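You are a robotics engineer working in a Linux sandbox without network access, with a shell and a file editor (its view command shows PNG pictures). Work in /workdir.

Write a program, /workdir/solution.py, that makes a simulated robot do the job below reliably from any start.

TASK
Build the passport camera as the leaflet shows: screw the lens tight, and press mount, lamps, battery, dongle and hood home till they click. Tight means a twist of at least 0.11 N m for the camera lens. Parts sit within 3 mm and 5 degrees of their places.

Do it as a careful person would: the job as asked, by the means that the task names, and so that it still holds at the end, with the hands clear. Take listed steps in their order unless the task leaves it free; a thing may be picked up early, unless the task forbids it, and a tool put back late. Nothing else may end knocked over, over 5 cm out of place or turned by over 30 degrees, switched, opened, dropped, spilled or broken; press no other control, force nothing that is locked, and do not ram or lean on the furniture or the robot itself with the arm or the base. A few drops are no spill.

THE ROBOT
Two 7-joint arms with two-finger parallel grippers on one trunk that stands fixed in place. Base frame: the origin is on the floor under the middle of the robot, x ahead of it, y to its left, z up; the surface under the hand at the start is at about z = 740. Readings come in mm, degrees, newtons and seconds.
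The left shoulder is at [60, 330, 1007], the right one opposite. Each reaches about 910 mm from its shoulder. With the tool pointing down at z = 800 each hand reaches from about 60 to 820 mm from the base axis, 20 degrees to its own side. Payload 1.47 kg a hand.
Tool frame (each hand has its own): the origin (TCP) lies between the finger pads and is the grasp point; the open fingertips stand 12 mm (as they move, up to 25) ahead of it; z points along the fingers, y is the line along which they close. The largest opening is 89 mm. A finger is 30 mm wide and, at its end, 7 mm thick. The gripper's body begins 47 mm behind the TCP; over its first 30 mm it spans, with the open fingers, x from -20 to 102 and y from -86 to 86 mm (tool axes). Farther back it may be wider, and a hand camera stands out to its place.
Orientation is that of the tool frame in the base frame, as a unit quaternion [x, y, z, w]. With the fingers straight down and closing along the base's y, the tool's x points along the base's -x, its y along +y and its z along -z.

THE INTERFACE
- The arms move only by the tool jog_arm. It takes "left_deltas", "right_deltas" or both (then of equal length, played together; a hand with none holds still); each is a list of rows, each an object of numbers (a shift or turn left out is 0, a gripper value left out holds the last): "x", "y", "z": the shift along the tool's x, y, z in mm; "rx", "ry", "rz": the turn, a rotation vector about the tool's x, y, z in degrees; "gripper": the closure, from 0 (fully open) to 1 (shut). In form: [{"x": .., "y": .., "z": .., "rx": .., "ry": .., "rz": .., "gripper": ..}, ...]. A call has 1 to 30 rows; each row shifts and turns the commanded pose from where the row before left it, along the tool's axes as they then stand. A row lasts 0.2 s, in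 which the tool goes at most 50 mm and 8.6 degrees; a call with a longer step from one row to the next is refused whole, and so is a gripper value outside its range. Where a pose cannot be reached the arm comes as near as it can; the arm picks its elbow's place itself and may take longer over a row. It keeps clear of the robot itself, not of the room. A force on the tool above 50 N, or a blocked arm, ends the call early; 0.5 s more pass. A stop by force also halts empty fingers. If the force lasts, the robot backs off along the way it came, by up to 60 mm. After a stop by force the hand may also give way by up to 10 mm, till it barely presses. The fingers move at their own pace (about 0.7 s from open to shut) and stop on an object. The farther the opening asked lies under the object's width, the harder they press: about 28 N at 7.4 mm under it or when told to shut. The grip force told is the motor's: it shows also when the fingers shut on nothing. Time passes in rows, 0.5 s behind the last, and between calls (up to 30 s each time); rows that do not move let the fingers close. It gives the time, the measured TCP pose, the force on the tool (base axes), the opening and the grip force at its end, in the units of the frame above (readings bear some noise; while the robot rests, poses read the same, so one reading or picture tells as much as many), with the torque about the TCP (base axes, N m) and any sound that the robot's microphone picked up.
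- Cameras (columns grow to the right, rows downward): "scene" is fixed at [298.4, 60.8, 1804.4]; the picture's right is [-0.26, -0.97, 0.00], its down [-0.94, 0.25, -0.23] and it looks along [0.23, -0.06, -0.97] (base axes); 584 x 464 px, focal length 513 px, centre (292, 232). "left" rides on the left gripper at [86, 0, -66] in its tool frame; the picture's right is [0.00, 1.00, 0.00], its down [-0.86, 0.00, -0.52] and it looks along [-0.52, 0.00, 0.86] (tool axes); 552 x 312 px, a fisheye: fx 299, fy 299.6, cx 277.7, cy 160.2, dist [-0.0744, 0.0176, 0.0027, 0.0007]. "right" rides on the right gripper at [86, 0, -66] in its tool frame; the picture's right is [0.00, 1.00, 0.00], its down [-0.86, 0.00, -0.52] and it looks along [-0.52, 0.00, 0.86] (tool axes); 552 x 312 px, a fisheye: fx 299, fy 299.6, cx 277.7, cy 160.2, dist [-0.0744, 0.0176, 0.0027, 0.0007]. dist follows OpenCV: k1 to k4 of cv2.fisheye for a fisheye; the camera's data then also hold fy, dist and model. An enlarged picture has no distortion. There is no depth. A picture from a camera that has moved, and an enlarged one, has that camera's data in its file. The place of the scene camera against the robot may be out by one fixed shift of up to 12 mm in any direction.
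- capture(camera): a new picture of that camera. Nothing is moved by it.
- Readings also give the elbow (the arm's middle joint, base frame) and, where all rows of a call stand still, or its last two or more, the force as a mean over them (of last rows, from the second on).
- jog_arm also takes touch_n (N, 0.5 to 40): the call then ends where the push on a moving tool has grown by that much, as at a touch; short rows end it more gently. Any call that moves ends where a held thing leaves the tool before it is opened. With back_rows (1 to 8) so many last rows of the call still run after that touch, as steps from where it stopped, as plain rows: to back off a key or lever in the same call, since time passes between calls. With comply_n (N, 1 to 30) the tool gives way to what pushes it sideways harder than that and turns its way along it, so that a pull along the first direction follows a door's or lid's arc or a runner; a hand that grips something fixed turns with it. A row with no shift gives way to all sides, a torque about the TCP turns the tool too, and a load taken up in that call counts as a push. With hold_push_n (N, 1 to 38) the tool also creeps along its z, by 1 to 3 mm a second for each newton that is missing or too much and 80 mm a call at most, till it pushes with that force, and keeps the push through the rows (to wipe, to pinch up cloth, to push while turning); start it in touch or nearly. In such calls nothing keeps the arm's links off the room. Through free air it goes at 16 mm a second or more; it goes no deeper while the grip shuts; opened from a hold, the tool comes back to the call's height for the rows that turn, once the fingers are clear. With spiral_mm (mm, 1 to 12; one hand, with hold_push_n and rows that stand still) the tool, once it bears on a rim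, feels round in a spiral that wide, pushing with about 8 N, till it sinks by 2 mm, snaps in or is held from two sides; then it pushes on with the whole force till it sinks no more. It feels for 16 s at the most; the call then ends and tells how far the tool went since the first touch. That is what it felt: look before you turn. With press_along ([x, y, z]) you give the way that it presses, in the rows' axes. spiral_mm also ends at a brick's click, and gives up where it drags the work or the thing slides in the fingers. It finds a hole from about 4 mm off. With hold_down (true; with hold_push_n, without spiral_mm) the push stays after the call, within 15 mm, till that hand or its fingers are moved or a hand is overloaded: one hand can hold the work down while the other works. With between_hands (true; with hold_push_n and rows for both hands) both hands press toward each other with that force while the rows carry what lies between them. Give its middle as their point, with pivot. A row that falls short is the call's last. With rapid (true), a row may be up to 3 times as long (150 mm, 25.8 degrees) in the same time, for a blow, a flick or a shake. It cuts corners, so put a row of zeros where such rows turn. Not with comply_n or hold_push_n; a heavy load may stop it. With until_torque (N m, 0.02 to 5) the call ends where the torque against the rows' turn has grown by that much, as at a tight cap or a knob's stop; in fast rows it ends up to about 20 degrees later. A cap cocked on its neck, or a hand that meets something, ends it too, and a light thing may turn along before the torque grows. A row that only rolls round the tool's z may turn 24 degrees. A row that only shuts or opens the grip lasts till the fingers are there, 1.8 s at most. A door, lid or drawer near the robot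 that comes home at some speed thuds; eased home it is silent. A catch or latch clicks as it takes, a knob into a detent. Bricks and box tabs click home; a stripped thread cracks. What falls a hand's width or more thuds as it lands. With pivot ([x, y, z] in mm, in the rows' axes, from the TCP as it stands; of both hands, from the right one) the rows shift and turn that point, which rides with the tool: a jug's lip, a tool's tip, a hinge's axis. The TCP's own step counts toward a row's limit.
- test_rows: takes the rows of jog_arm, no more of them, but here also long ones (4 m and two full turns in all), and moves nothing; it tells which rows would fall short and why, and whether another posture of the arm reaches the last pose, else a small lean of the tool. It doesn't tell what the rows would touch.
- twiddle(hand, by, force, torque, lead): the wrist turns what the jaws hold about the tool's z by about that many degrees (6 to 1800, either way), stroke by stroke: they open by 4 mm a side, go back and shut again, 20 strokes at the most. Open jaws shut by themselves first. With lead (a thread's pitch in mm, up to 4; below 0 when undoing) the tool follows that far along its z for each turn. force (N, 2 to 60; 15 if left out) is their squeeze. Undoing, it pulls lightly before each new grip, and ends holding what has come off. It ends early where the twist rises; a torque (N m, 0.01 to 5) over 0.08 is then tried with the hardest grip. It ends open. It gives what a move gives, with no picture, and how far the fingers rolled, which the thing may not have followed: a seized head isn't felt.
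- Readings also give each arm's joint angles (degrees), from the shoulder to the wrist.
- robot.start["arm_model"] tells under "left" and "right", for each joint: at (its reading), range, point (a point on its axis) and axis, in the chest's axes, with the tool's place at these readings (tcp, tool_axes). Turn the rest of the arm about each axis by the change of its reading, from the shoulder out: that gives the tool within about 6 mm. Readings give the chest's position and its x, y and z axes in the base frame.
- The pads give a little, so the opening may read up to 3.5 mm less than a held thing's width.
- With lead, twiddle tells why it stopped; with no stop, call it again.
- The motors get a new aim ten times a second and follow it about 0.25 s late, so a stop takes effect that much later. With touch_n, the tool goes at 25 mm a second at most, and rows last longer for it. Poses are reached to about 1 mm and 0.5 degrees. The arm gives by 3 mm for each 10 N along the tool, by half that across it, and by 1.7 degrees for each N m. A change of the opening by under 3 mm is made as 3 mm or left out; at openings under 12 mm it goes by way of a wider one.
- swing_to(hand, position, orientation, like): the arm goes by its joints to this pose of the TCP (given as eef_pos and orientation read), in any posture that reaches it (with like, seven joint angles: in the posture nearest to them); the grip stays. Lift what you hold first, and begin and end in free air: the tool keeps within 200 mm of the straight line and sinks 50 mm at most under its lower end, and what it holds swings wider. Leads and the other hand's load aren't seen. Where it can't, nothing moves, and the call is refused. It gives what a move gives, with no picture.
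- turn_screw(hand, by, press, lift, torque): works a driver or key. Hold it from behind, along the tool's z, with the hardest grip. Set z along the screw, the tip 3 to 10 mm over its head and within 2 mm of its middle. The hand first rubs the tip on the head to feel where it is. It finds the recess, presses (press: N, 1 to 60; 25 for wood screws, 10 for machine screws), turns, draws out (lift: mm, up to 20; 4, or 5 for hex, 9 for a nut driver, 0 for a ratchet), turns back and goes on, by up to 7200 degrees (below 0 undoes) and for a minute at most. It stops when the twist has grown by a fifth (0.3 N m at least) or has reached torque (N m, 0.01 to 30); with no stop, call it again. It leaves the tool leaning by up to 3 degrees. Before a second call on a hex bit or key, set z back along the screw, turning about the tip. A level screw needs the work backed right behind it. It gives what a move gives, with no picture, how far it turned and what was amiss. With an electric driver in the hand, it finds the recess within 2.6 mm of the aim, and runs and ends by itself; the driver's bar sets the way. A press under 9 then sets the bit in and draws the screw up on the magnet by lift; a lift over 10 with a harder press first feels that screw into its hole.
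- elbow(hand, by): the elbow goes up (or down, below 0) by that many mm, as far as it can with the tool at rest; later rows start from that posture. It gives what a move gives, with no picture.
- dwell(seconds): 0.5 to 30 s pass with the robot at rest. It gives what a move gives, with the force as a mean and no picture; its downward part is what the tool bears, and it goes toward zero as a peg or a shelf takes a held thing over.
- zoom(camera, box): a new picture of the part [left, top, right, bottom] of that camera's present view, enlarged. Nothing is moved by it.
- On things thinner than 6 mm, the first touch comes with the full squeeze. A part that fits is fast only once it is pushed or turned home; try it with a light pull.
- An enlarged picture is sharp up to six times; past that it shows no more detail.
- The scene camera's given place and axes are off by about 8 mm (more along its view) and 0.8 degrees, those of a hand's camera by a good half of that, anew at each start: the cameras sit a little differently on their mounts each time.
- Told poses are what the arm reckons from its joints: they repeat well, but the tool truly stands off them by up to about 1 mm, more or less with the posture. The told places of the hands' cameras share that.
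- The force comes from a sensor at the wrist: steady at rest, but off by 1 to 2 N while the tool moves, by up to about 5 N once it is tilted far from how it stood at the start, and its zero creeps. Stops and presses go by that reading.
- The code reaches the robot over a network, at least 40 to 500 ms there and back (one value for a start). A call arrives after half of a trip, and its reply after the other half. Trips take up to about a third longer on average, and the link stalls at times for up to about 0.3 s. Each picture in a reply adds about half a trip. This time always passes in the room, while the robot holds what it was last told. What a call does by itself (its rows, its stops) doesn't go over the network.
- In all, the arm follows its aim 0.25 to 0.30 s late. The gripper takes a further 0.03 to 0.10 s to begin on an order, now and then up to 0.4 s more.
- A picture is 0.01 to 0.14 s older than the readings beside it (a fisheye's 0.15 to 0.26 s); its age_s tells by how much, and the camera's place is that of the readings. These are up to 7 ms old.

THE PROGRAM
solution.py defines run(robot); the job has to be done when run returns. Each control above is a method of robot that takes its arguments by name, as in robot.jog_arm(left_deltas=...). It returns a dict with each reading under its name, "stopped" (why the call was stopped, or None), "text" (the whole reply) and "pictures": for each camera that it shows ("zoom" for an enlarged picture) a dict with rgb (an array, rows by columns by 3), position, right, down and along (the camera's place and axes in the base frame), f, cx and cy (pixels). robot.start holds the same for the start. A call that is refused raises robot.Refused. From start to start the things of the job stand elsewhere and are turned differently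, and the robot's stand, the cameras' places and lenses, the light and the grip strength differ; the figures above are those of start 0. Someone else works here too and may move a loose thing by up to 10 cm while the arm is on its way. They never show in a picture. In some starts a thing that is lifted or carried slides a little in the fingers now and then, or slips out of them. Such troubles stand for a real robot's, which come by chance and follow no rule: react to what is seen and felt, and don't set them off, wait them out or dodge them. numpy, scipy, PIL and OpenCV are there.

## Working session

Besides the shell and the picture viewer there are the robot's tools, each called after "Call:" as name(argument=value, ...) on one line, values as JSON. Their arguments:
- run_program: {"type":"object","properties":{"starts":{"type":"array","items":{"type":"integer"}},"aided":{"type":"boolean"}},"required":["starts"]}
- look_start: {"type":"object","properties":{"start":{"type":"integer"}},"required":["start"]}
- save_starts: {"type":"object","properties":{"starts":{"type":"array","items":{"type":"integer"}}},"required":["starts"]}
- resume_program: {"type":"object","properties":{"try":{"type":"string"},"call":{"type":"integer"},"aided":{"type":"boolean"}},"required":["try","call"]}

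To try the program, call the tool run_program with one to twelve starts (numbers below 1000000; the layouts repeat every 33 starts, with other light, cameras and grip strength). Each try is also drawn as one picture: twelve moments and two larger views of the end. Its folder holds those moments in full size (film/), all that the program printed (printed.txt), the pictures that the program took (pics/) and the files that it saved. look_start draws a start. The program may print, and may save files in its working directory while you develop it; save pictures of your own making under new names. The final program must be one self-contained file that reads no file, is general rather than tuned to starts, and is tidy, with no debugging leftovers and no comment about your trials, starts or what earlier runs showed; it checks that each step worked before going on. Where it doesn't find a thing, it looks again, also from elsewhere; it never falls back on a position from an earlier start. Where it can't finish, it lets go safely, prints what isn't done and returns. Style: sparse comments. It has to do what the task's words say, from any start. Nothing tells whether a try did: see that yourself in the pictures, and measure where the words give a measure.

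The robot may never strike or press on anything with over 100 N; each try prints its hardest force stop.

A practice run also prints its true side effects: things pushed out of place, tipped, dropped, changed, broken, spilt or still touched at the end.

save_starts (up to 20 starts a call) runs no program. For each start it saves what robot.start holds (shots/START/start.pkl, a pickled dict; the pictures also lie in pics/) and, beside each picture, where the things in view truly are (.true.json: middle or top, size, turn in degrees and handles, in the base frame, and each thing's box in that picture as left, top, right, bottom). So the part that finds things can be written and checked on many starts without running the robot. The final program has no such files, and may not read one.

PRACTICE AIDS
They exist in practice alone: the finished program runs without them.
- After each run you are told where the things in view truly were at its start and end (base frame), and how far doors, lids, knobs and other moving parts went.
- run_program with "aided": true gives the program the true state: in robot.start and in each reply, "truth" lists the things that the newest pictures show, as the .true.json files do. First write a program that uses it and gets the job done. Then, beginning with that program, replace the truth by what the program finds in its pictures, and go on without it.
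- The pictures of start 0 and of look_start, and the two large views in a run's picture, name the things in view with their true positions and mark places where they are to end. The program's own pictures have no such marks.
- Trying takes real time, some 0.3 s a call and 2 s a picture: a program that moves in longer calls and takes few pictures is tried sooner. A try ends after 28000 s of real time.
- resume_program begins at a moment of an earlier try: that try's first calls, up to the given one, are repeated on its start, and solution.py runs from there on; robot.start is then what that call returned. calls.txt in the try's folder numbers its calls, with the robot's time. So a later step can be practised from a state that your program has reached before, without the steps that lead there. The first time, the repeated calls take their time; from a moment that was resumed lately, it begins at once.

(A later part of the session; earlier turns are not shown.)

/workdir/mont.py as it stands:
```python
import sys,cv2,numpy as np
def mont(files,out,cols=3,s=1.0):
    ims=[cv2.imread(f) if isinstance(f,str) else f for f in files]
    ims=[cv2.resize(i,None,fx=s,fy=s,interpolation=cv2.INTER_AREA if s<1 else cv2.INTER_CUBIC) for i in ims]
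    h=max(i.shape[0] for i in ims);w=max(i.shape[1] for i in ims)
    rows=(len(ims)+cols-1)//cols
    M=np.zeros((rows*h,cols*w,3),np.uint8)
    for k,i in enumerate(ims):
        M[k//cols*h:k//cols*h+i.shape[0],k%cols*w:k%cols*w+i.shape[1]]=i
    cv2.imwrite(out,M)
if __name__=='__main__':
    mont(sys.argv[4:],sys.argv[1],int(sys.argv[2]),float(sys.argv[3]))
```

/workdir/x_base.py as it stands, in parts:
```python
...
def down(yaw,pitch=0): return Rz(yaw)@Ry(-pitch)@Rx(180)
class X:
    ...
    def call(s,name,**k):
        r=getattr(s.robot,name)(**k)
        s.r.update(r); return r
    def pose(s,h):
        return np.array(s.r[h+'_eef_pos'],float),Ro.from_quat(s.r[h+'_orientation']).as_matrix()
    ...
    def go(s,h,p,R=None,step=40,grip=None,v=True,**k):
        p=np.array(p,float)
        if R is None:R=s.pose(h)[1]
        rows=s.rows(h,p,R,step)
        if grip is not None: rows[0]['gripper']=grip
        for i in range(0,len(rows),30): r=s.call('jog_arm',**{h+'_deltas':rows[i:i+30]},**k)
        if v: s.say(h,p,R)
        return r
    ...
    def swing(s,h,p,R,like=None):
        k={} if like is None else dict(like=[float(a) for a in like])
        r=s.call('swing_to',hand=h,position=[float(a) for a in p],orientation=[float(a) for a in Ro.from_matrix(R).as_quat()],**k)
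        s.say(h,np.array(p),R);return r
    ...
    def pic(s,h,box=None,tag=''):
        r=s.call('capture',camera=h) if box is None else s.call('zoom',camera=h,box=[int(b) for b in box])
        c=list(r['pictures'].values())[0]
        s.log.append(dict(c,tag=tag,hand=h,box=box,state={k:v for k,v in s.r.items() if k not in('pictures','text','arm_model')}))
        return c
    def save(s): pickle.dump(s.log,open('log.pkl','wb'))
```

```bash
cd /workdir; head -12 runs/003_start0/printed.txt; ls runs/003_start0 runs/003_start0/pics | grep -v json | tr '\n' ' '; cd runs/003_start0/pics; python3 /workdir/mont.py /workdir/v/a.png 3 1 001_left.png 004_left.png 006_left.png 007_right.png 009_right.png 008_scene.png 010_zoom.png 011_zoom.png
```

```text
left [449.9 250.7 950. ] err [-0.1  0.7  0. ] [ 0.11 -0.11  0.11] F [-0.1, -0.1, 0.2] M [0.01, -0.03, 0.0] w 88.8 0.2 q [10.9, -12.6, 0.6, 133.2, 0.1, 59.3, 11.6]  
right [ 449.6 -250.3  950.2] err [-0.4 -0.3  0.2] [-0.11 -0.23  0.  ] F [-0.1, 0.2, 0.2] M [-0.03, 0.0, 0.0] w 88.8 0.1 q [10.7, -12.7, 0.9, 133.3, 0.1, 59.3, 11.6]  
left [449.6 249.5 949.6] err [-0.4 -0.5 -0.4] [ 0.11 -0.11  0.  ] F [-0.1, -0.1, 0.5] M [0.02, -0.02, 0.0] w 88.8 0.0 q [11.0, -12.6, 0.7, 133.2, 0.0, 59.3, 11.6]  
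left [450.7 249.2 950.6] err [ 0.7 -0.8  0.6] [-0.34  0.11 -0.  ] F [-0.2, 0.0, 0.3] M [0.0, -0.03, 0.0] w 88.8 0.0 q [11.0, -12.4, 0.5, 132.9, 0.6, 59.5, 11.1]  
left [450.1 250.5 949.8] err [ 0.1  0.5 -0.2] [ 0.11 -0.11  0.  ] F [-0.2, -0.1, 0.0] M [0.02, -0.04, 0.0] w 88.8 0.0 q [10.9, -12.6, 0.6, 133.2, 0.0, 59.3, 11.5]  
left [450.1 250.5 949.7]  F [-0.3, 0.1, 0.0] M [-0.01, -0.05, 0.0] w 88.8 0.1 q [10.9, -12.5, 0.6, 133.2, 0.0, 59.3, 11.5]  
left [450.1 250.5 949.7]  F [0.0, 0.1, 0.3] M [-0.01, -0.01, 0.0] w 88.8 0.1 q [10.9, -12.5, 0.6, 133.2, 0.0, 59.3, 11.5]  
left [450.1 250.5 949.7]  F [0.1, 0.0, 0.0] M [0.01, 0.0, 0.0] w 88.8 0.0 q [10.9, -12.5, 0.6, 133.2, 0.0, 59.3, 11.5]  
left [450.1 250.5 949.7]  F [0.0, 0.0, 0.1] M [0.01, -0.01, 0.01] w 88.8 0.1 q [10.9, -12.5, 0.6, 133.2, 0.0, 59.3, 11.5]  
left [450.1 250.5 949.7]  F [-0.2, -0.2, 0.1] M [0.04, -0.04, 0.0] w 88.8 0.1 q [10.9, -12.5, 0.6, 133.2, 0.0, 59.3, 11.5]  
left [450.1 250.5 949.7]  F [0.2, 0.0, 0.1] M [0.0, 0.02, 0.01] w 88.8 0.1 q [10.9, -12.5, 0.6, 133.2, 0.0, 59.3, 11.5]  
left [450.1 250.5 949.7]  F [-0.1, -0.1, 0.0] M [0.02, -0.02, 0.0] w 88.8 0.0 q [10.9, -12.5, 0.6, 133.2, 0.0, 59.3, 11.5]  
runs/003_start0: calls.txt film film.png log.pkl pics printed.txt solution.py  runs/003_start0/pics: 000_left.png 000_right.png 000_scene.png 024_left.png 026_left.png 028_left.png 031_left.png 033_left.png 035_left.png 041_right.png 042_scene.png 044_right.png 045_zoom.png 048_zoom.png [ WARN:0@0.007] global loadsave.cpp:275 findDecoder imread_('001_left.png'): can't open/read file: check file path/integrity
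[ WARN:0@0.007] global loadsave.cpp:275 findDecoder imread_('004_left.png'): can't open/read file: check file path/integrity
[ WARN:0@0.007] global loadsave.cpp:275 findDecoder imread_('006_left.png'): can't open/read file: check file path/integrity
[ WARN:0@0.007] global loadsave.cpp:275 findDecoder imread_('007_right.png'): can't open/read file: check file path/integrity
[ WARN:0@0.007] global loadsave.cpp:275 findDecoder imread_('009_right.png'): can't open/read file: check file path/integrity
[ WARN:0@0.007] global loadsave.cpp:275 findDecoder imread_('008_scene.png'): can't open/read file: check file path/integrity
[ WARN:0@0.007] global loadsave.cpp:275 findDecoder imread_('010_zoom.png'): can't open/read file: check file path/integrity
[ WARN:0@0.007] global loadsave.cpp:275 findDecoder imread_('011_zoom.png'): can't open/read file: check file path/integrity
Traceback (most recent call last):
  File "/workdir/mont.py", line 12, in <module>
    mont(sys.argv[4:],sys.argv[1],int(sys.argv[2]),float(sys.argv[3]))
    ~~~~^^^^^^^^^^^^^^^^^^^^^^^^^^^^^^^^^^^^^^^^^^^^^^^^^^^^^^^^^^^^^^
  File "/workdir/mont.py", line 4, in mont
    ims=[cv2.resize(i,None,fx=s,fy=s,interpolation=cv2.INTER_AREA if s<1 else cv2.INTER_CUBIC) for i in ims]
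         ~~~~~~~~~~^^^^^^^^^^^^^^^^^^^^^^^^^^^^^^^^^^^^^^^^^^^^^^^^^^^^^^^^^^^^^^^^^^^^^^^^^^^
cv2.error: OpenCV(4.12.0) /io/opencv/modules/imgproc/src/resize.cpp:4208: error: (-215:Assertion failed) !ssize.empty() in function 'resize'
```

View /workdir/v/a.png

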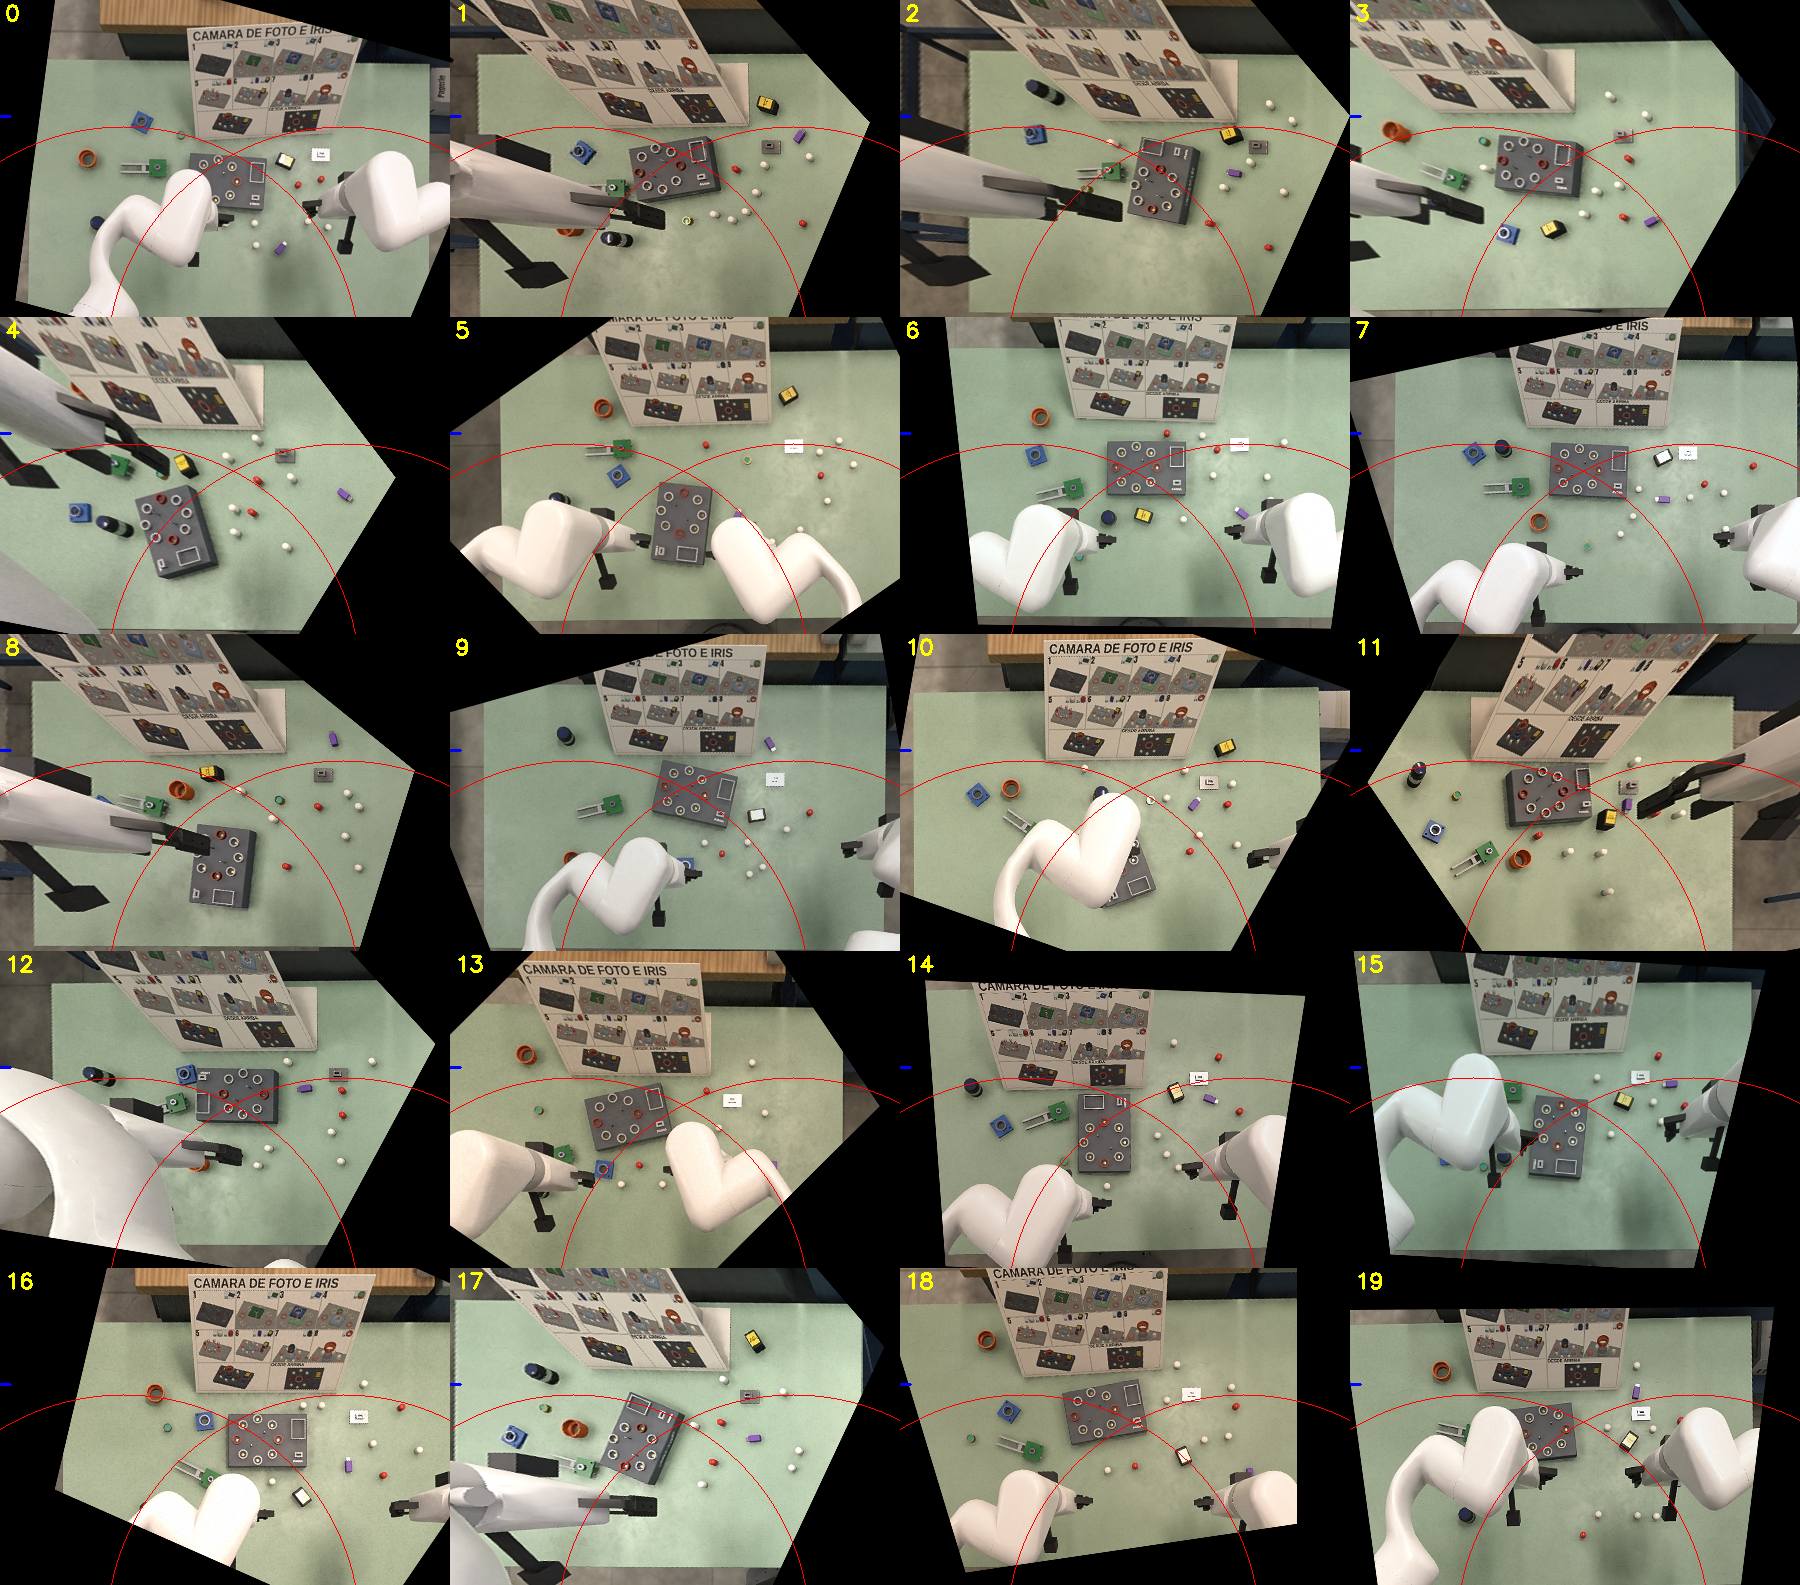

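```bash
cd /workdir; cat > sh.py <<'E'
import sys,pickle,glob,cv2,os
from mont import mont
if os.path.exists('v/a.png'): os.remove('v/a.png')
run=sorted(glob.glob(f'runs/{sys.argv[1]}*'))[-1]
L=pickle.load(open(run+'/log.pkl','rb'))
idx=[int(a) for a in sys.argv[4:]] or range(len(L))
ims=[]
for i in idx:
    im=L[i]['rgb'][...,::-1].copy(); cv2.putText(im,f"{i} {L[i].get('tag','')}",(5,20),0,.6,(0,255,255),2); ims.append(im)
mont(ims,'v/a.png',int(sys.argv[2]),float(sys.argv[3]))
E
python3 sh.py 003 3 0.9 0 3 6 8 9 10
```

```text
(no output)
```

View /workdir/v/a.png

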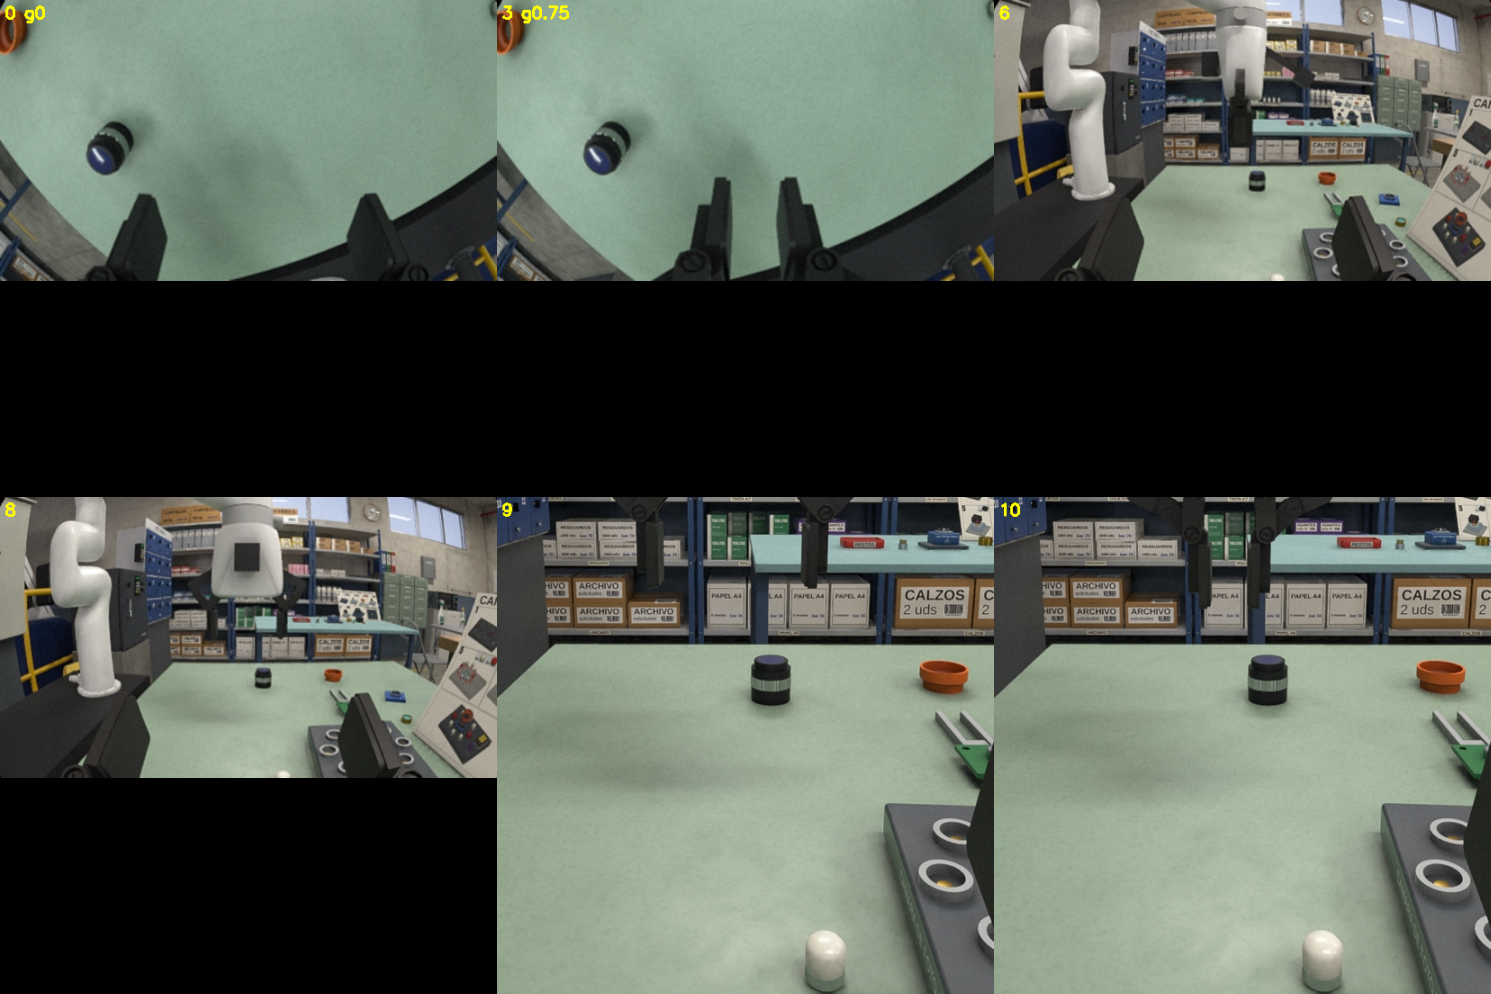

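```bash
cd /workdir; cat x_base.py > solution.py; cat >> solution.py <<'E'
def run(robot):
    x=X(robot)
    x.swing('left',[620,250,900],down(0),like=[10,0,0,110,0,70,0])
    h='left'
    def seq(name,L):
        p0,R0=x.pose(h);tot=np.zeros(3);out=[]
        for rows in L:
            x.call('jog_arm',left_deltas=rows)
            for r in rows: tot+=[r.get(k,0) for k in 'xyz']
            p,R=x.pose(h)
            out.append((*tot,*(R0.T@(p-p0)),*Ro.from_matrix(R0.T@R).as_rotvec(degrees=True),*x.r['left_joint angles']))
        print(name);print(np.round(np.array(out),1))
    seq('x.3',[[{'x':.3}]]*8)
    seq('x.6',[[{'x':.6}]]*5+[[{'x':-.6}]]*5)
    seq('y1',[[{'y':1}]]*4+[[{'y':-1}]]*4)
    seq('z2',[[{'z':2}]]*4+[[{'z':-2}]]*4)
    seq('z10 slow',[[{'z':1}]*10]*3+[[{'z':-1}]*10]*3)
    seq('z10 back and forth',[[{'z':-10},{},{'z':5},{'z':5}]]*5)
E
```

```text
(no output)
```

Call:
run_program(starts=[0], aided=true)

```text
start 0: the program ran to its end; ended at 69 s after 46 calls; force stops 0; side effects: none; picture: runs/004_start0/film.png
truly, at the start (base frame, mm): camera housing middle [619.0, 20.0, 760.0], turned -93.0 degrees; sensor board middle [661.0, 229.0, 756.0], turned -90.0 degrees; lens filter middle [764.0, 160.0, 745.0], turned -23.0 degrees; lens mount middle [802.0, 279.0, 747.0], turned -115.0 degrees; camera lens middle [488.0, 400.0, 762.0], turned -179.0 degrees; lens hood middle [684.0, 438.0, 752.0], turned -8.0 degrees; iris emitter middle [633.0, -265.0, 750.0], turned -179.0 degrees; flash pod middle [605.0, -322.0, 750.0], turned 2.0 degrees; flash pod middle [497.0, -65.0, 750.0], turned -152.0 degrees; flash pod middle [431.0, -70.0, 750.0], turned -15.0 degrees; iris emitter middle [615.0, -196.0, 750.0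], turned 93.0 degrees; flash pod middle [495.0, 22.0, 750.0], turned -169.0 degrees; flash pod middle [487.0, -286.0, 750.0], turned -30.0 degrees; flash pod middle [504.0, -226.0, 750.0], turned -75.0 degrees; camera battery middle [685.0, -156.0, 751.0], turned -24.0 degrees; signing dongle middle [424.0, -147.0, 746.0], turned -130.0 degrees
truly, at the end (base frame, mm): camera housing middle [619.0, 20.0, 760.0], turned -93.0 degrees; sensor board middle [661.0, 229.0, 756.0], turned -90.0 degrees; lens filter middle [764.0, 160.0, 745.0], turned -23.0 degrees; lens mount middle [802.0, 279.0, 747.0], turned -115.0 degrees; camera lens middle [488.0, 400.0, 762.0], turned -179.0 degrees; lens hood middle [684.0, 438.0, 752.0], turned -8.0 degrees; iris emitter middle [633.0, -265.0, 750.0], turned -179.0 degrees; flash pod middle [605.0, -322.0, 750.0], turned 2.0 degrees; flash pod middle [497.0, -65.0, 750.0], turned -152.0 degrees; flash pod middle [431.0, -70.0, 750.0], turned -15.0 degrees; iris emitter middle [615.0, -196.0, 750.0], turned 93.0 degrees; flash pod middle [495.0, 22.0, 750.0], turned -169.0 degrees; flash pod middle [487.0, -286.0, 750.0], turned -30.0 degrees; flash pod middle [504.0, -226.0, 750.0], turned -75.0 degrees; camera battery middle [685.0, -156.0, 751.0], turned -24.0 degrees; signing dongle middle [424.0, -147.0, 746.0], turned -130.0 degrees
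 0.   9.9 22.4 -2.2 98.8  1.1 59.   7.5]
 [-0.   0.   0.   1.1  0.4 -0.   0.   0.   0.   9.9 22.4 -2.2 98.7  1.1 59.   7.5]]
y1
[[ 0.   1.   0.  -0.5  1.  -0.1  0.   0.   0.  10.  22.4 -2.2 98.8  1.1 59.   7.6]
 [ 0.   2.   0.  -1.   2.   0.3  0.   0.   0.  10.1 22.4 -2.1 98.8  1.  59.   7.7]
 [ 0.   3.   0.  -1.   3.   0.   0.   0.   0.  10.2 22.3 -2.1 98.9  1.  59.   7.8]
 [ 0.   4.   0.  -0.3  4.3 -0.1  0.   0.   0.  10.3 22.5 -2.1 98.6  1.  59.1  7.9]
 [ 0.   3.   0.  -1.1  2.8  0.   0.   0.   0.  10.2 22.3 -2.1 98.9  1.  59.   7.8]
 [ 0.   2.   0.  -0.8  1.9 -0.1  0.   0.   0.  10.1 22.4 -2.1 98.8  1.  59.   7.7]
 [ 0.   1.   0.  -0.5  0.6  0.1  0.   0.   0.  10.  22.4 -2.2 98.8  1.1 59.   7.6]
 [ 0.   0.   0.  -0.2 -0.   0.   0.   0.   0.   9.9 22.4 -2.2 98.8  1.1 59.   7.5]]
z2
[[ 0.   0.   2.  -1.1 -0.3  2.2  0.   0.   0.   9.9 22.3 -2.2 99.2  1.1 58.7  7.5]
 [ 0.   0.   4.  -0.1  0.1  4.1  0.   0.   0.   9.9 22.7 -2.2 99.1  1.1 58.5  7.5]
 [ 0.   0.   6.   0.  -0.   6.5  0.   0.   0.   9.9 22.8 -2.2 99.2  1.1 58.2  7.5]
 [ 0.   0.   8.  -0.2  0.2  8.5  0.   0.   0.   9.9 22.9 -2.2 99.4  1.1 57.9  7.5]
 [ 0.   0.   6.  -0.1  0.1  5.9  0.   0.   0.   9.9 22.7 -2.2 99.3  1.1 58.2  7.5]
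 [ 0.   0.   4.  -0.4 -0.   3.9  0.   0.   0.   9.9 22.6 -2.2 99.2  1.1 58.4  7.5]
 [ 0.   0.   2.  -0.4 -0.   1.9  0.   0.   0.   9.9 22.5 -2.2 99.   1.1 58.7  7.5]
 [ 0.   0.   0.  -0.3 -0.3  0.   0.   0.   0.   9.9 22.3 -2.2 98.9  1.1 59.   7.5]]
z10 slow
[[  0.    0.   10.   -0.7  -0.   10.4   0.    0.    0.    9.9  22.9  -2.1  99.8   1.1  57.5   7.5]
 [  0.    0.   20.   -0.6   0.3  19.9   0.    0.    0.    9.9  23.6  -2.1 100.5   1.1  56.2   7.5]
 [  0.    0.   30.   -0.2   0.3  30.3   0.    0.    0.    9.9  24.4  -2.1 101.    1.1  54.8   7.5]
 [  0.    0.   20.   -0.3   0.5  20.1   0.    0.    0.    9.9  23.6  -2.1 100.4   1.1  56.1   7.5]
 [  0.    0.   10.   -0.2   0.6   9.7   0.    0.    0.    9.9  22.9  -2.1  99.6   1.1  57.6   7.5]
 [  0.    0.    0.    0.1   0.3   0.2   0.    0.    0.    9.9  22.4  -2.1  98.8   1.   59.    7.5]]
z10 back and forth
[[ 0.   0.   0.  -0.   0.1  0.   0.   0.   0.   9.8 22.4 -2.1 98.8  1.  59.   7.5]
 [ 0.   0.   0.  -0.4  0.1  0.2  0.   0.   0.   9.8 22.3 -2.  98.9  1.  59.   7.5]
 [ 0.   0.   0.  -0.7  0.1 -0.1  0.   0.   0.   9.8 22.3 -2.  99.   1.  59.   7.5]
 [ 0.   0.   0.  -0.7  0.1 -0.2  0.   0.   0.   9.8 22.2 -2.  99.   1.  59.   7.6]
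 [ 0.   0.   0.  -0.3  0.3  0.   0.   0.   0.   9.8 22.3 -2.  98.9  1.  59.   7.6]]
```

```bash
cd /workdir; cat runs/004*/printed.txt
```

```text
left [619.7 250.2 899.9] err [-0.3  0.2 -0.1] [-0.11  0.23  0.23] F [0.0, -0.2, 0.1] M [0.03, 0.0, 0.0] w 88.8 0.2 q [10.0, 21.8, -2.2, 99.6, 1.1, 58.8, 7.6]  
x.3
[[ 0.3  0.   0.  -0.   0.1 -0.1  0.  -0.   0.1 10.  21.8 -2.2 99.6  1.1 58.8  7.5]
 [ 0.6  0.   0.   1.3  0.8 -0.2  0.  -0.   0.1 10.  22.  -2.2 99.3  1.1 58.9  7.5]
 [ 0.9  0.   0.   1.2  0.7 -0.2  0.  -0.   0.1 10.  22.  -2.2 99.3  1.1 58.9  7.5]
 [ 1.2  0.   0.   1.2  0.7 -0.2  0.  -0.   0.1 10.  22.  -2.2 99.3  1.1 58.9  7.5]
 [ 1.5  0.   0.   1.2  0.7 -0.2  0.  -0.   0.1 10.  22.  -2.2 99.3  1.1 58.9  7.5]
 [ 1.8  0.   0.   2.4 -0.3 -0.2  0.  -0.   0.1  9.9 22.2 -2.2 99.   1.1 59.   7.4]
 [ 2.1  0.   0.   2.4 -0.2 -0.2  0.  -0.   0.1  9.9 22.2 -2.2 99.   1.1 59.   7.4]
 [ 2.4  0.   0.   2.4 -0.2 -0.2  0.  -0.   0.1  9.9 22.2 -2.2 99.   1.1 59.   7.4]]
x.6
[[ 0.6  0.   0.   1.   0.4 -0.1  0.   0.   0.   9.9 22.4 -2.2 98.7  1.1 59.1  7.5]
 [ 1.2  0.   0.   2.   0.3 -0.   0.   0.   0.   9.9 22.6 -2.2 98.5  1.1 59.1  7.5]
 [ 1.8  0.   0.   2.   0.3 -0.   0.   0.   0.   9.9 22.6 -2.2 98.5  1.1 59.1  7.5]
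 [ 2.4  0.   0.   2.8  0.8 -0.2  0.   0.   0.  10.  22.8 -2.2 98.2  1.1 59.2  7.5]
 [ 3.   0.   0.   2.7  0.8 -0.1  0.   0.   0.  10.  22.8 -2.2 98.2  1.1 59.2  7.5]
 [ 2.4  0.   0.   2.7  0.8 -0.1  0.   0.   0.  10.  22.8 -2.2 98.2  1.1 59.2  7.5]
 [ 1.8  0.   0.   1.7  0.5  0.1  0.   0.   0.   9.9 22.6 -2.2 98.5  1.1 59.1  7.5]
 [ 1.2  0.   0.   1.8  0.6  0.1  0.   0.   0.   9.9 22.6 -2.2 98.5  1.1 59.1  7.5]
 [ 0.6  0.   0.   1.   0.4 -0.   0.   0.   0.   9.9 22.4 -2.2 98.8  1.1 59.   7.5]
 [-0.   0.   0.   1.1  0.4 -0.   0.   0.   0.   9.9 22.4 -2.2 98.7  1.1 59.   7.5]]
y1
[[ 0.   1.   0.  -0.5  1.  -0.1  0.   0.   0.  10.  22.4 -2.2 98.8  1.1 59.   7.6]
 [ 0.   2.   0.  -1.   2.   0.3  0.   0.   0.  10.1 22.4 -2.1 98.8  1.  59.   7.7]
 [ 0.   3.   0.  -1.   3.   0.   0.   0.   0.  10.2 22.3 -2.1 98.9  1.  59.   7.8]
 [ 0.   4.   0.  -0.3  4.3 -0.1  0.   0.   0.  10.3 22.5 -2.1 98.6  1.  59.1  7.9]
 [ 0.   3.   0.  -1.1  2.8  0.   0.   0.   0.  10.2 22.3 -2.1 98.9  1.  59.   7.8]
 [ 0.   2.   0.  -0.8  1.9 -0.1  0.   0.   0.  10.1 22.4 -2.1 98.8  1.  59.   7.7]
 [ 0.   1.   0.  -0.5  0.6  0.1  0.   0.   0.  10.  22.4 -2.2 98.8  1.1 59.   7.6]
 [ 0.   0.   0.  -0.2 -0.   0.   0.   0.   0.   9.9 22.4 -2.2 98.8  1.1 59.   7.5]]
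z2
[[ 0.   0.   2.  -1.1 -0.3  2.2  0.   0.   0.   9.9 22.3 -2.2 99.2  1.1 58.7  7.5]
 [ 0.   0.   4.  -0.1  0.1  4.1  0.   0.   0.   9.9 22.7 -2.2 99.1  1.1 58.5  7.5]
 [ 0.   0.   6.   0.  -0.   6.5  0.   0.   0.   9.9 22.8 -2.2 99.2  1.1 58.2  7.5]
 [ 0.   0.   8.  -0.2  0.2  8.5  0.   0.   0.   9.9 22.9 -2.2 99.4  1.1 57.9  7.5]
 [ 0.   0.   6.  -0.1  0.1  5.9  0.   0.   0.   9.9 22.7 -2.2 99.3  1.1 58.2  7.5]
 [ 0.   0.   4.  -0.4 -0.   3.9  0.   0.   0.   9.9 22.6 -2.2 99.2  1.1 58.4  7.5]
 [ 0.   0.   2.  -0.4 -0.   1.9  0.   0.   0.   9.9 22.5 -2.2 99.   1.1 58.7  7.5]
 [ 0.   0.   0.  -0.3 -0.3  0.   0.   0.   0.   9.9 22.3 -2.2 98.9  1.1 59.   7.5]]
z10 slow
[[  0.    0.   10.   -0.7  -0.   10.4   0.    0.    0.    9.9  22.9  -2.1  99.8   1.1  57.5   7.5]
 [  0.    0.   20.   -0.6   0.3  19.9   0.    0.    0.    9.9  23.6  -2.1 100.5   1.1  56.2   7.5]
 [  0.    0.   30.   -0.2   0.3  30.3   0.    0.    0.    9.9  24.4  -2.1 101.    1.1  54.8   7.5]
 [  0.    0.   20.   -0.3   0.5  20.1   0.    0.    0.    9.9  23.6  -2.1 100.4   1.1  56.1   7.5]
 [  0.    0.   10.   -0.2   0.6   9.7   0.    0.    0.    9.9  22.9  -2.1  99.6   1.1  57.6   7.5]
 [  0.    0.    0.    0.1   0.3   0.2   0.    0.    0.    9.9  22.4  -2.1  98.8   1.   59.    7.5]]
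z10 back and forth
[[ 0.   0.   0.  -0.   0.1  0.   0.   0.   0.   9.8 22.4 -2.1 98.8  1.  59.   7.5]
 [ 0.   0.   0.  -0.4  0.1  0.2  0.   0.   0.   9.8 22.3 -2.  98.9  1.  59.   7.5]
 [ 0.   0.   0.  -0.7  0.1 -0.1  0.   0.   0.   9.8 22.3 -2.  99.   1.  59.   7.5]
 [ 0.   0.   0.  -0.7  0.1 -0.2  0.   0.   0.   9.8 22.2 -2.  99.   1.  59.   7.6]
 [ 0.   0.   0.  -0.3  0.3  0.   0.   0.   0.   9.8 22.3 -2.  98.9  1.  59.   7.6]]
```

```bash
cd /workdir; cat >> x_base.py <<'E'
CAM_P=np.array([86.,0,-66]);CAM_R=np.array([[0,1,0],[-.8559,0,-.5172],[-.5172,0,.8559]])
def fish(c,P):
    d=np.atleast_2d(P)@np.eye(3)
    r=np.hypot(d[:,0],d[:,1])+1e-9;t=np.arctan2(r,d[:,2]);k=c['dist']
    td=t*(1+k[0]*t**2+k[1]*t**4+k[2]*t**6+k[3]*t**8)
    return np.stack([c['cx']+c['f']*td*d[:,0]/r,c['cy']+c['fy']*td*d[:,1]/r],-1)
def look(x,h,P,rad,tag=''):
    p,R=x.pose(h);c=x.robot.start['pictures'][h]
    d=CAM_R@(R.T@(np.array(P,float)-p)-CAM_P)
    u=fish(c,d)[0];w=299*rad/np.linalg.norm(d)
    b=[max(0,u[0]-w),max(0,u[1]-w),min(552,u[0]+w),min(312,u[1]+w)]
    return x.pic(h,b,tag)
def view(P,yaw,pitch,dist,off=0):
    R=down(yaw,pitch);al=R@CAM_R.T@np.array([0,np.sin(np.radians(off)),np.cos(np.radians(off))])
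    return np.array(P,float)-al*dist-R@CAM_P,R
E
cat x_base.py > solution.py; cat >> solution.py <<'E'
def run(robot):
    x=X(robot)
    x.swing('right',[350,-400,950],down(0),like=[10,0,0,110,0,70,0])
    x.swing('left',[450,250,950],down(0),like=[10,0,0,110,0,70,0])
    h='left'
    H=[619,20,765]
    for yaw,pitch,dist in [(0,31,260),(-45,31,260),(-90,31,260),(-135,10,260),(-160,0,260),(-90,0,260),(0,10,260),(45,0,260),(90,10,260),(130,0,260)]:
        x.go(h,*view(H,yaw,pitch,dist,-8));look(x,h,H,125,f'H{yaw}')
    x.go(h,[450,250,950],down(0))
    for name,P,rad in [('board',[661,229,755],45),('filter',[764,160,745],25),('mount',[802,279,747],45),('hood',[684,438,752],45),('lens',[488,400,762],45)]:
        for yaw,pitch in [(0,31),(80,-10)] if P[0]<700 else [(0,40),(100,-10)]:
            p,R=view(P,yaw,pitch,200,-5)
            if P[0]>700 and pitch<0: p,R=view(P,140,-10,200,-5)
            x.go(h,p,R);look(x,h,P,rad,name)
    x.go(h,[350,400,950],down(0))
    h='right'
    for name,P,rad in [('batt',[685,-156,751],45),('stand',[700,-260,745],45),('iris',[615,-196,750],25),('pod',[504,-226,750],25),('dongle',[424,-147,746],35)]:
        for yaw,pitch in [(0,31),(-110,-15)]:
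            x.go(h,*view(P,yaw,pitch,200,-5));look(x,h,P,rad,name)
    x.save()
E
```

```text
(no output)
```

Call:
run_program(starts=[0], aided=true)

```text
start 0: the program ran to its end; ended at 134 s after 64 calls; force stops 0; side effects: none; picture: runs/005_start0/film.png
truly, at the start (base frame, mm): camera housing middle [619.0, 20.0, 760.0], turned -93.0 degrees; sensor board middle [661.0, 229.0, 756.0], turned -90.0 degrees; lens filter middle [764.0, 160.0, 745.0], turned -23.0 degrees; lens mount middle [802.0, 279.0, 747.0], turned -115.0 degrees; camera lens middle [488.0, 400.0, 762.0], turned -179.0 degrees; lens hood middle [684.0, 438.0, 752.0], turned -8.0 degrees; iris emitter middle [633.0, -265.0, 750.0], turned -179.0 degrees; flash pod middle [605.0, -322.0, 750.0], turned 2.0 degrees; flash pod middle [497.0, -65.0, 750.0], turned -152.0 degrees; flash pod middle [431.0, -70.0, 750.0], turned -15.0 degrees; iris emitter middle [615.0, -196.0, 750.0], turned 93.0 degrees; flash pod middle [495.0, 22.0, 750.0], turned -169.0 degrees; flash pod middle [487.0, -286.0, 750.0], turned -30.0 degrees; flash pod middle [504.0, -226.0, 750.0], turned -75.0 degrees; camera battery middle [685.0, -156.0, 751.0], turned -24.0 degrees; signing dongle middle [424.0, -147.0, 746.0], turned -130.0 degrees
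truly, at the end (base frame, mm): camera housing middle [619.0, 20.0, 760.0], turned -93.0 degrees; sensor board middle [661.0, 229.0, 756.0], turned -90.0 degrees; lens filter middle [764.0, 160.0, 745.0], turned -23.0 degrees; lens mount middle [802.0, 279.0, 747.0], turned -115.0 degrees; camera lens middle [488.0, 400.0, 762.0], turned -179.0 degrees; lens hood middle [684.0, 438.0, 752.0], turned -8.0 degrees; iris emitter middle [633.0, -265.0, 750.0], turned -179.0 degrees; flash pod middle [605.0, -322.0, 750.0], turned 2.0 degrees; flash pod middle [497.0, -65.0, 750.0], turned -152.0 degrees; flash pod middle [431.0, -70.0, 750.0], turned -15.0 degrees; iris emitter middle [615.0, -196.0, 750.0], turned 93.0 degrees; flash pod middle [495.0, 22.0, 750.0], turned -169.0 degrees; flash pod middle [487.0, -286.0, 750.0], turned -30.0 degrees; flash pod middle [504.0, -226.0, 750.0], turned -75.0 degrees; camera battery middle [685.0, -156.0, 751.0], turned -24.0 degrees; signing dongle middle [424.0, -147.0, 746.0], turned -130.0 degrees
 -0.1   0.22] F [-0.1, 0.4, -0.7] M [-0.08, -0.08, -0.03] w 88.8 0.0 q [-28.7, 18.0, 18.8, 130.1, 12.2, 2.4, -24.2]  
left [687.6 459.9 862.9] err [-0.19  0.42 -0.55] [0.24 0.1  0.22] F [-0.1, 0.2, -0.3] M [-0.04, -0.01, 0.0] w 88.8 0.0 q [-8.3, 43.6, -9.9, 71.3, 16.5, 70.8, 58.4]  
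left [431.5 400.9 861.5] err [0.16 0.9  1.08] [-0.27  0.15 -0.31] F [0.2, 0.4, -0.8] M [-0.06, -0.03, -0.02] w 88.8 0.0 q [10.1, -19.8, -21.9, 169.6, 13.9, -1.5, -26.9]  
left [491.3 422.4 873.2] err [-0.49  0.92 -0.25] [-0.04 -0.27  0.42] F [-0.2, 0.2, 0.0] M [-0.04, -0.03, 0.01] w 88.8 0.0 q [-21.8, 4.7, 5.9, 127.3, 10.9, 52.6, 57.5]  
left [350.3 400.1 950.4] err [0.3 0.1 0.4] [ 0.23  0.23 -0.34] F [0.3, 0.0, -0.3] M [0.01, 0.04, 0.0] w 88.8 0.1 q [-15.5, -33.5, 1.9, 149.9, 0.9, 63.7, -14.7]  
right [ 627.6 -155.3  848.8] err [-0.74  0.7  -0.62] [-0.11  0.15 -0.03] F [0.1, 0.1, 0.1] M [0.01, 0.02, 0.0] w 88.8 0.1 q [38.9, 21.3, -22.5, 124.8, -18.8, 6.6, 37.9]  
right [ 674.4 -185.8  859.9] err [ 0.15 -0.25 -0.22] [ 0.32 -0.1   0.36] F [0.3, 0.2, 0.0] M [-0.03, 0.04, 0.0] w 88.8 0.0 q [27.0, 34.1, -21.9, 92.4, 32.8, 52.3, 99.3]  
right [ 642.8 -260.7  843.9] err [-0.54 -0.7   0.48] [-0.38  0.15 -0.34] F [0.2, -0.1, 0.2] M [0.01, 0.04, 0.0] w 88.8 0.1 q [20.2, 20.0, -13.6, 128.0, -6.2, 2.0, 14.9]  
right [ 690.2 -288.4  854.7] err [0.95 1.15 0.58] [ 0.08 -0.1   0.03] F [0.6, 0.2, 0.6] M [-0.03, 0.08, 0.02] w 88.8 0.1 q [17.4, 36.4, -23.0, 89.3, 34.0, 56.2, 89.8]  
right [ 558.1 -197.3  848.5] err [-0.24 -1.3   0.08] [-0.08 -0.1  -0.14] F [0.0, -0.3, -0.1] M [0.04, -0.01, 0.03] w 88.8 0.1 q [51.4, 10.9, -39.7, 140.7, -36.4, 0.7, 50.5]  
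right [ 604.5 -224.8  858.4] err [ 0.25  0.75 -0.72] [-0.07  0.06  0.3 ] F [0.3, 0.0, 0.2] M [-0.01, 0.06, 0.01] w 88.8 0.1 q [30.6, 21.3, -25.6, 112.3, 31.9, 45.9, 94.7]  
right [ 446.7 -225.8  848.2] err [-0.64  0.2  -0.22] [ 0.42  0.15 -0.24] F [0.5, 0.1, -0.2] M [-0.01, 0.05, -0.01] w 88.8 0.0 q [32.7, -9.8, -25.9, 156.7, -79.9, 7.1, 84.2]  
right [ 493.6 -255.1  859.6] err [0.35 0.45 0.48] [-0.43 -0.16 -0.06] F [0.1, 0.1, 0.0] M [0.0, 0.01, 0.0] w 88.8 0.0 q [40.8, 0.1, -35.4, 138.3, 22.2, 37.0, 98.2]  
right [ 366.9 -148.1  845.3] err [-0.44 -1.1   0.88] [0.3  0.04 0.2 ] F [0.4, 0.0, 0.0] M [0.0, 0.05, -0.01] w 88.8 0.1 q [40.0, -18.4, -10.5, 164.2, -72.4, 18.4, 96.2]  
right [ 413.7 -176.   855.3] err [0.45 0.55 0.18] [ 0.12  0.07 -0.04] F [0.2, 0.2, 0.1] M [-0.02, 0.01, 0.01] w 88.8 0.1 q [49.2, -12.4, -30.4, 152.4, 11.2, 29.4, 119.7]
```

```bash
cd /workdir; cut -c1-75 runs/005*/printed.txt | awk 'NR%3==0'; grep -c . runs/005*/printed.txt;  python3 sh.py 005 4 0.8 $(seq 10 29)
```

```text
left [544.1  20.3 922. ] err [0.36 0.3  0.3 ] [-0.25  0.4   0.05] F [-0.2, 
left [628.9  29.7 938.2] err [-0.08 -0.28 -0.07] [ 0.16  0.01 -0.02] F [-0.
left [604.6  20.1 938.7] err [-0.29  0.1   0.43] [-0.12 -0.21  0.1 ] F [-0.
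left [608.6  32.1 937.3] err [ 0.01 -0.3  -0.78] [-0.1   0.05 -0.05] F [-0.
left [663.9 250.1 864.3] err [-0.89 -0.38 -2.15] [-0.18  0.04 -0.02] F [-0.
left [730.2 279.3 835.7] err [-0.44  0.3   0.35] [ 0.   -0.24  0.  ] F [-0.
left [687.6 459.9 862.9] err [-0.19  0.42 -0.55] [0.24 0.1  0.22] F [-0.1, 
left [350.3 400.1 950.4] err [0.3 0.1 0.4] [ 0.23  0.23 -0.34] F [0.3, 0.0,
right [ 642.8 -260.7  843.9] err [-0.54 -0.7   0.48] [-0.38  0.15 -0.34] F 
right [ 604.5 -224.8  858.4] err [ 0.25  0.75 -0.72] [-0.07  0.06  0.3 ] F 
right [ 366.9 -148.1  845.3] err [-0.44 -1.1   0.88] [0.3  0.04 0.2 ] F [0.
34
```

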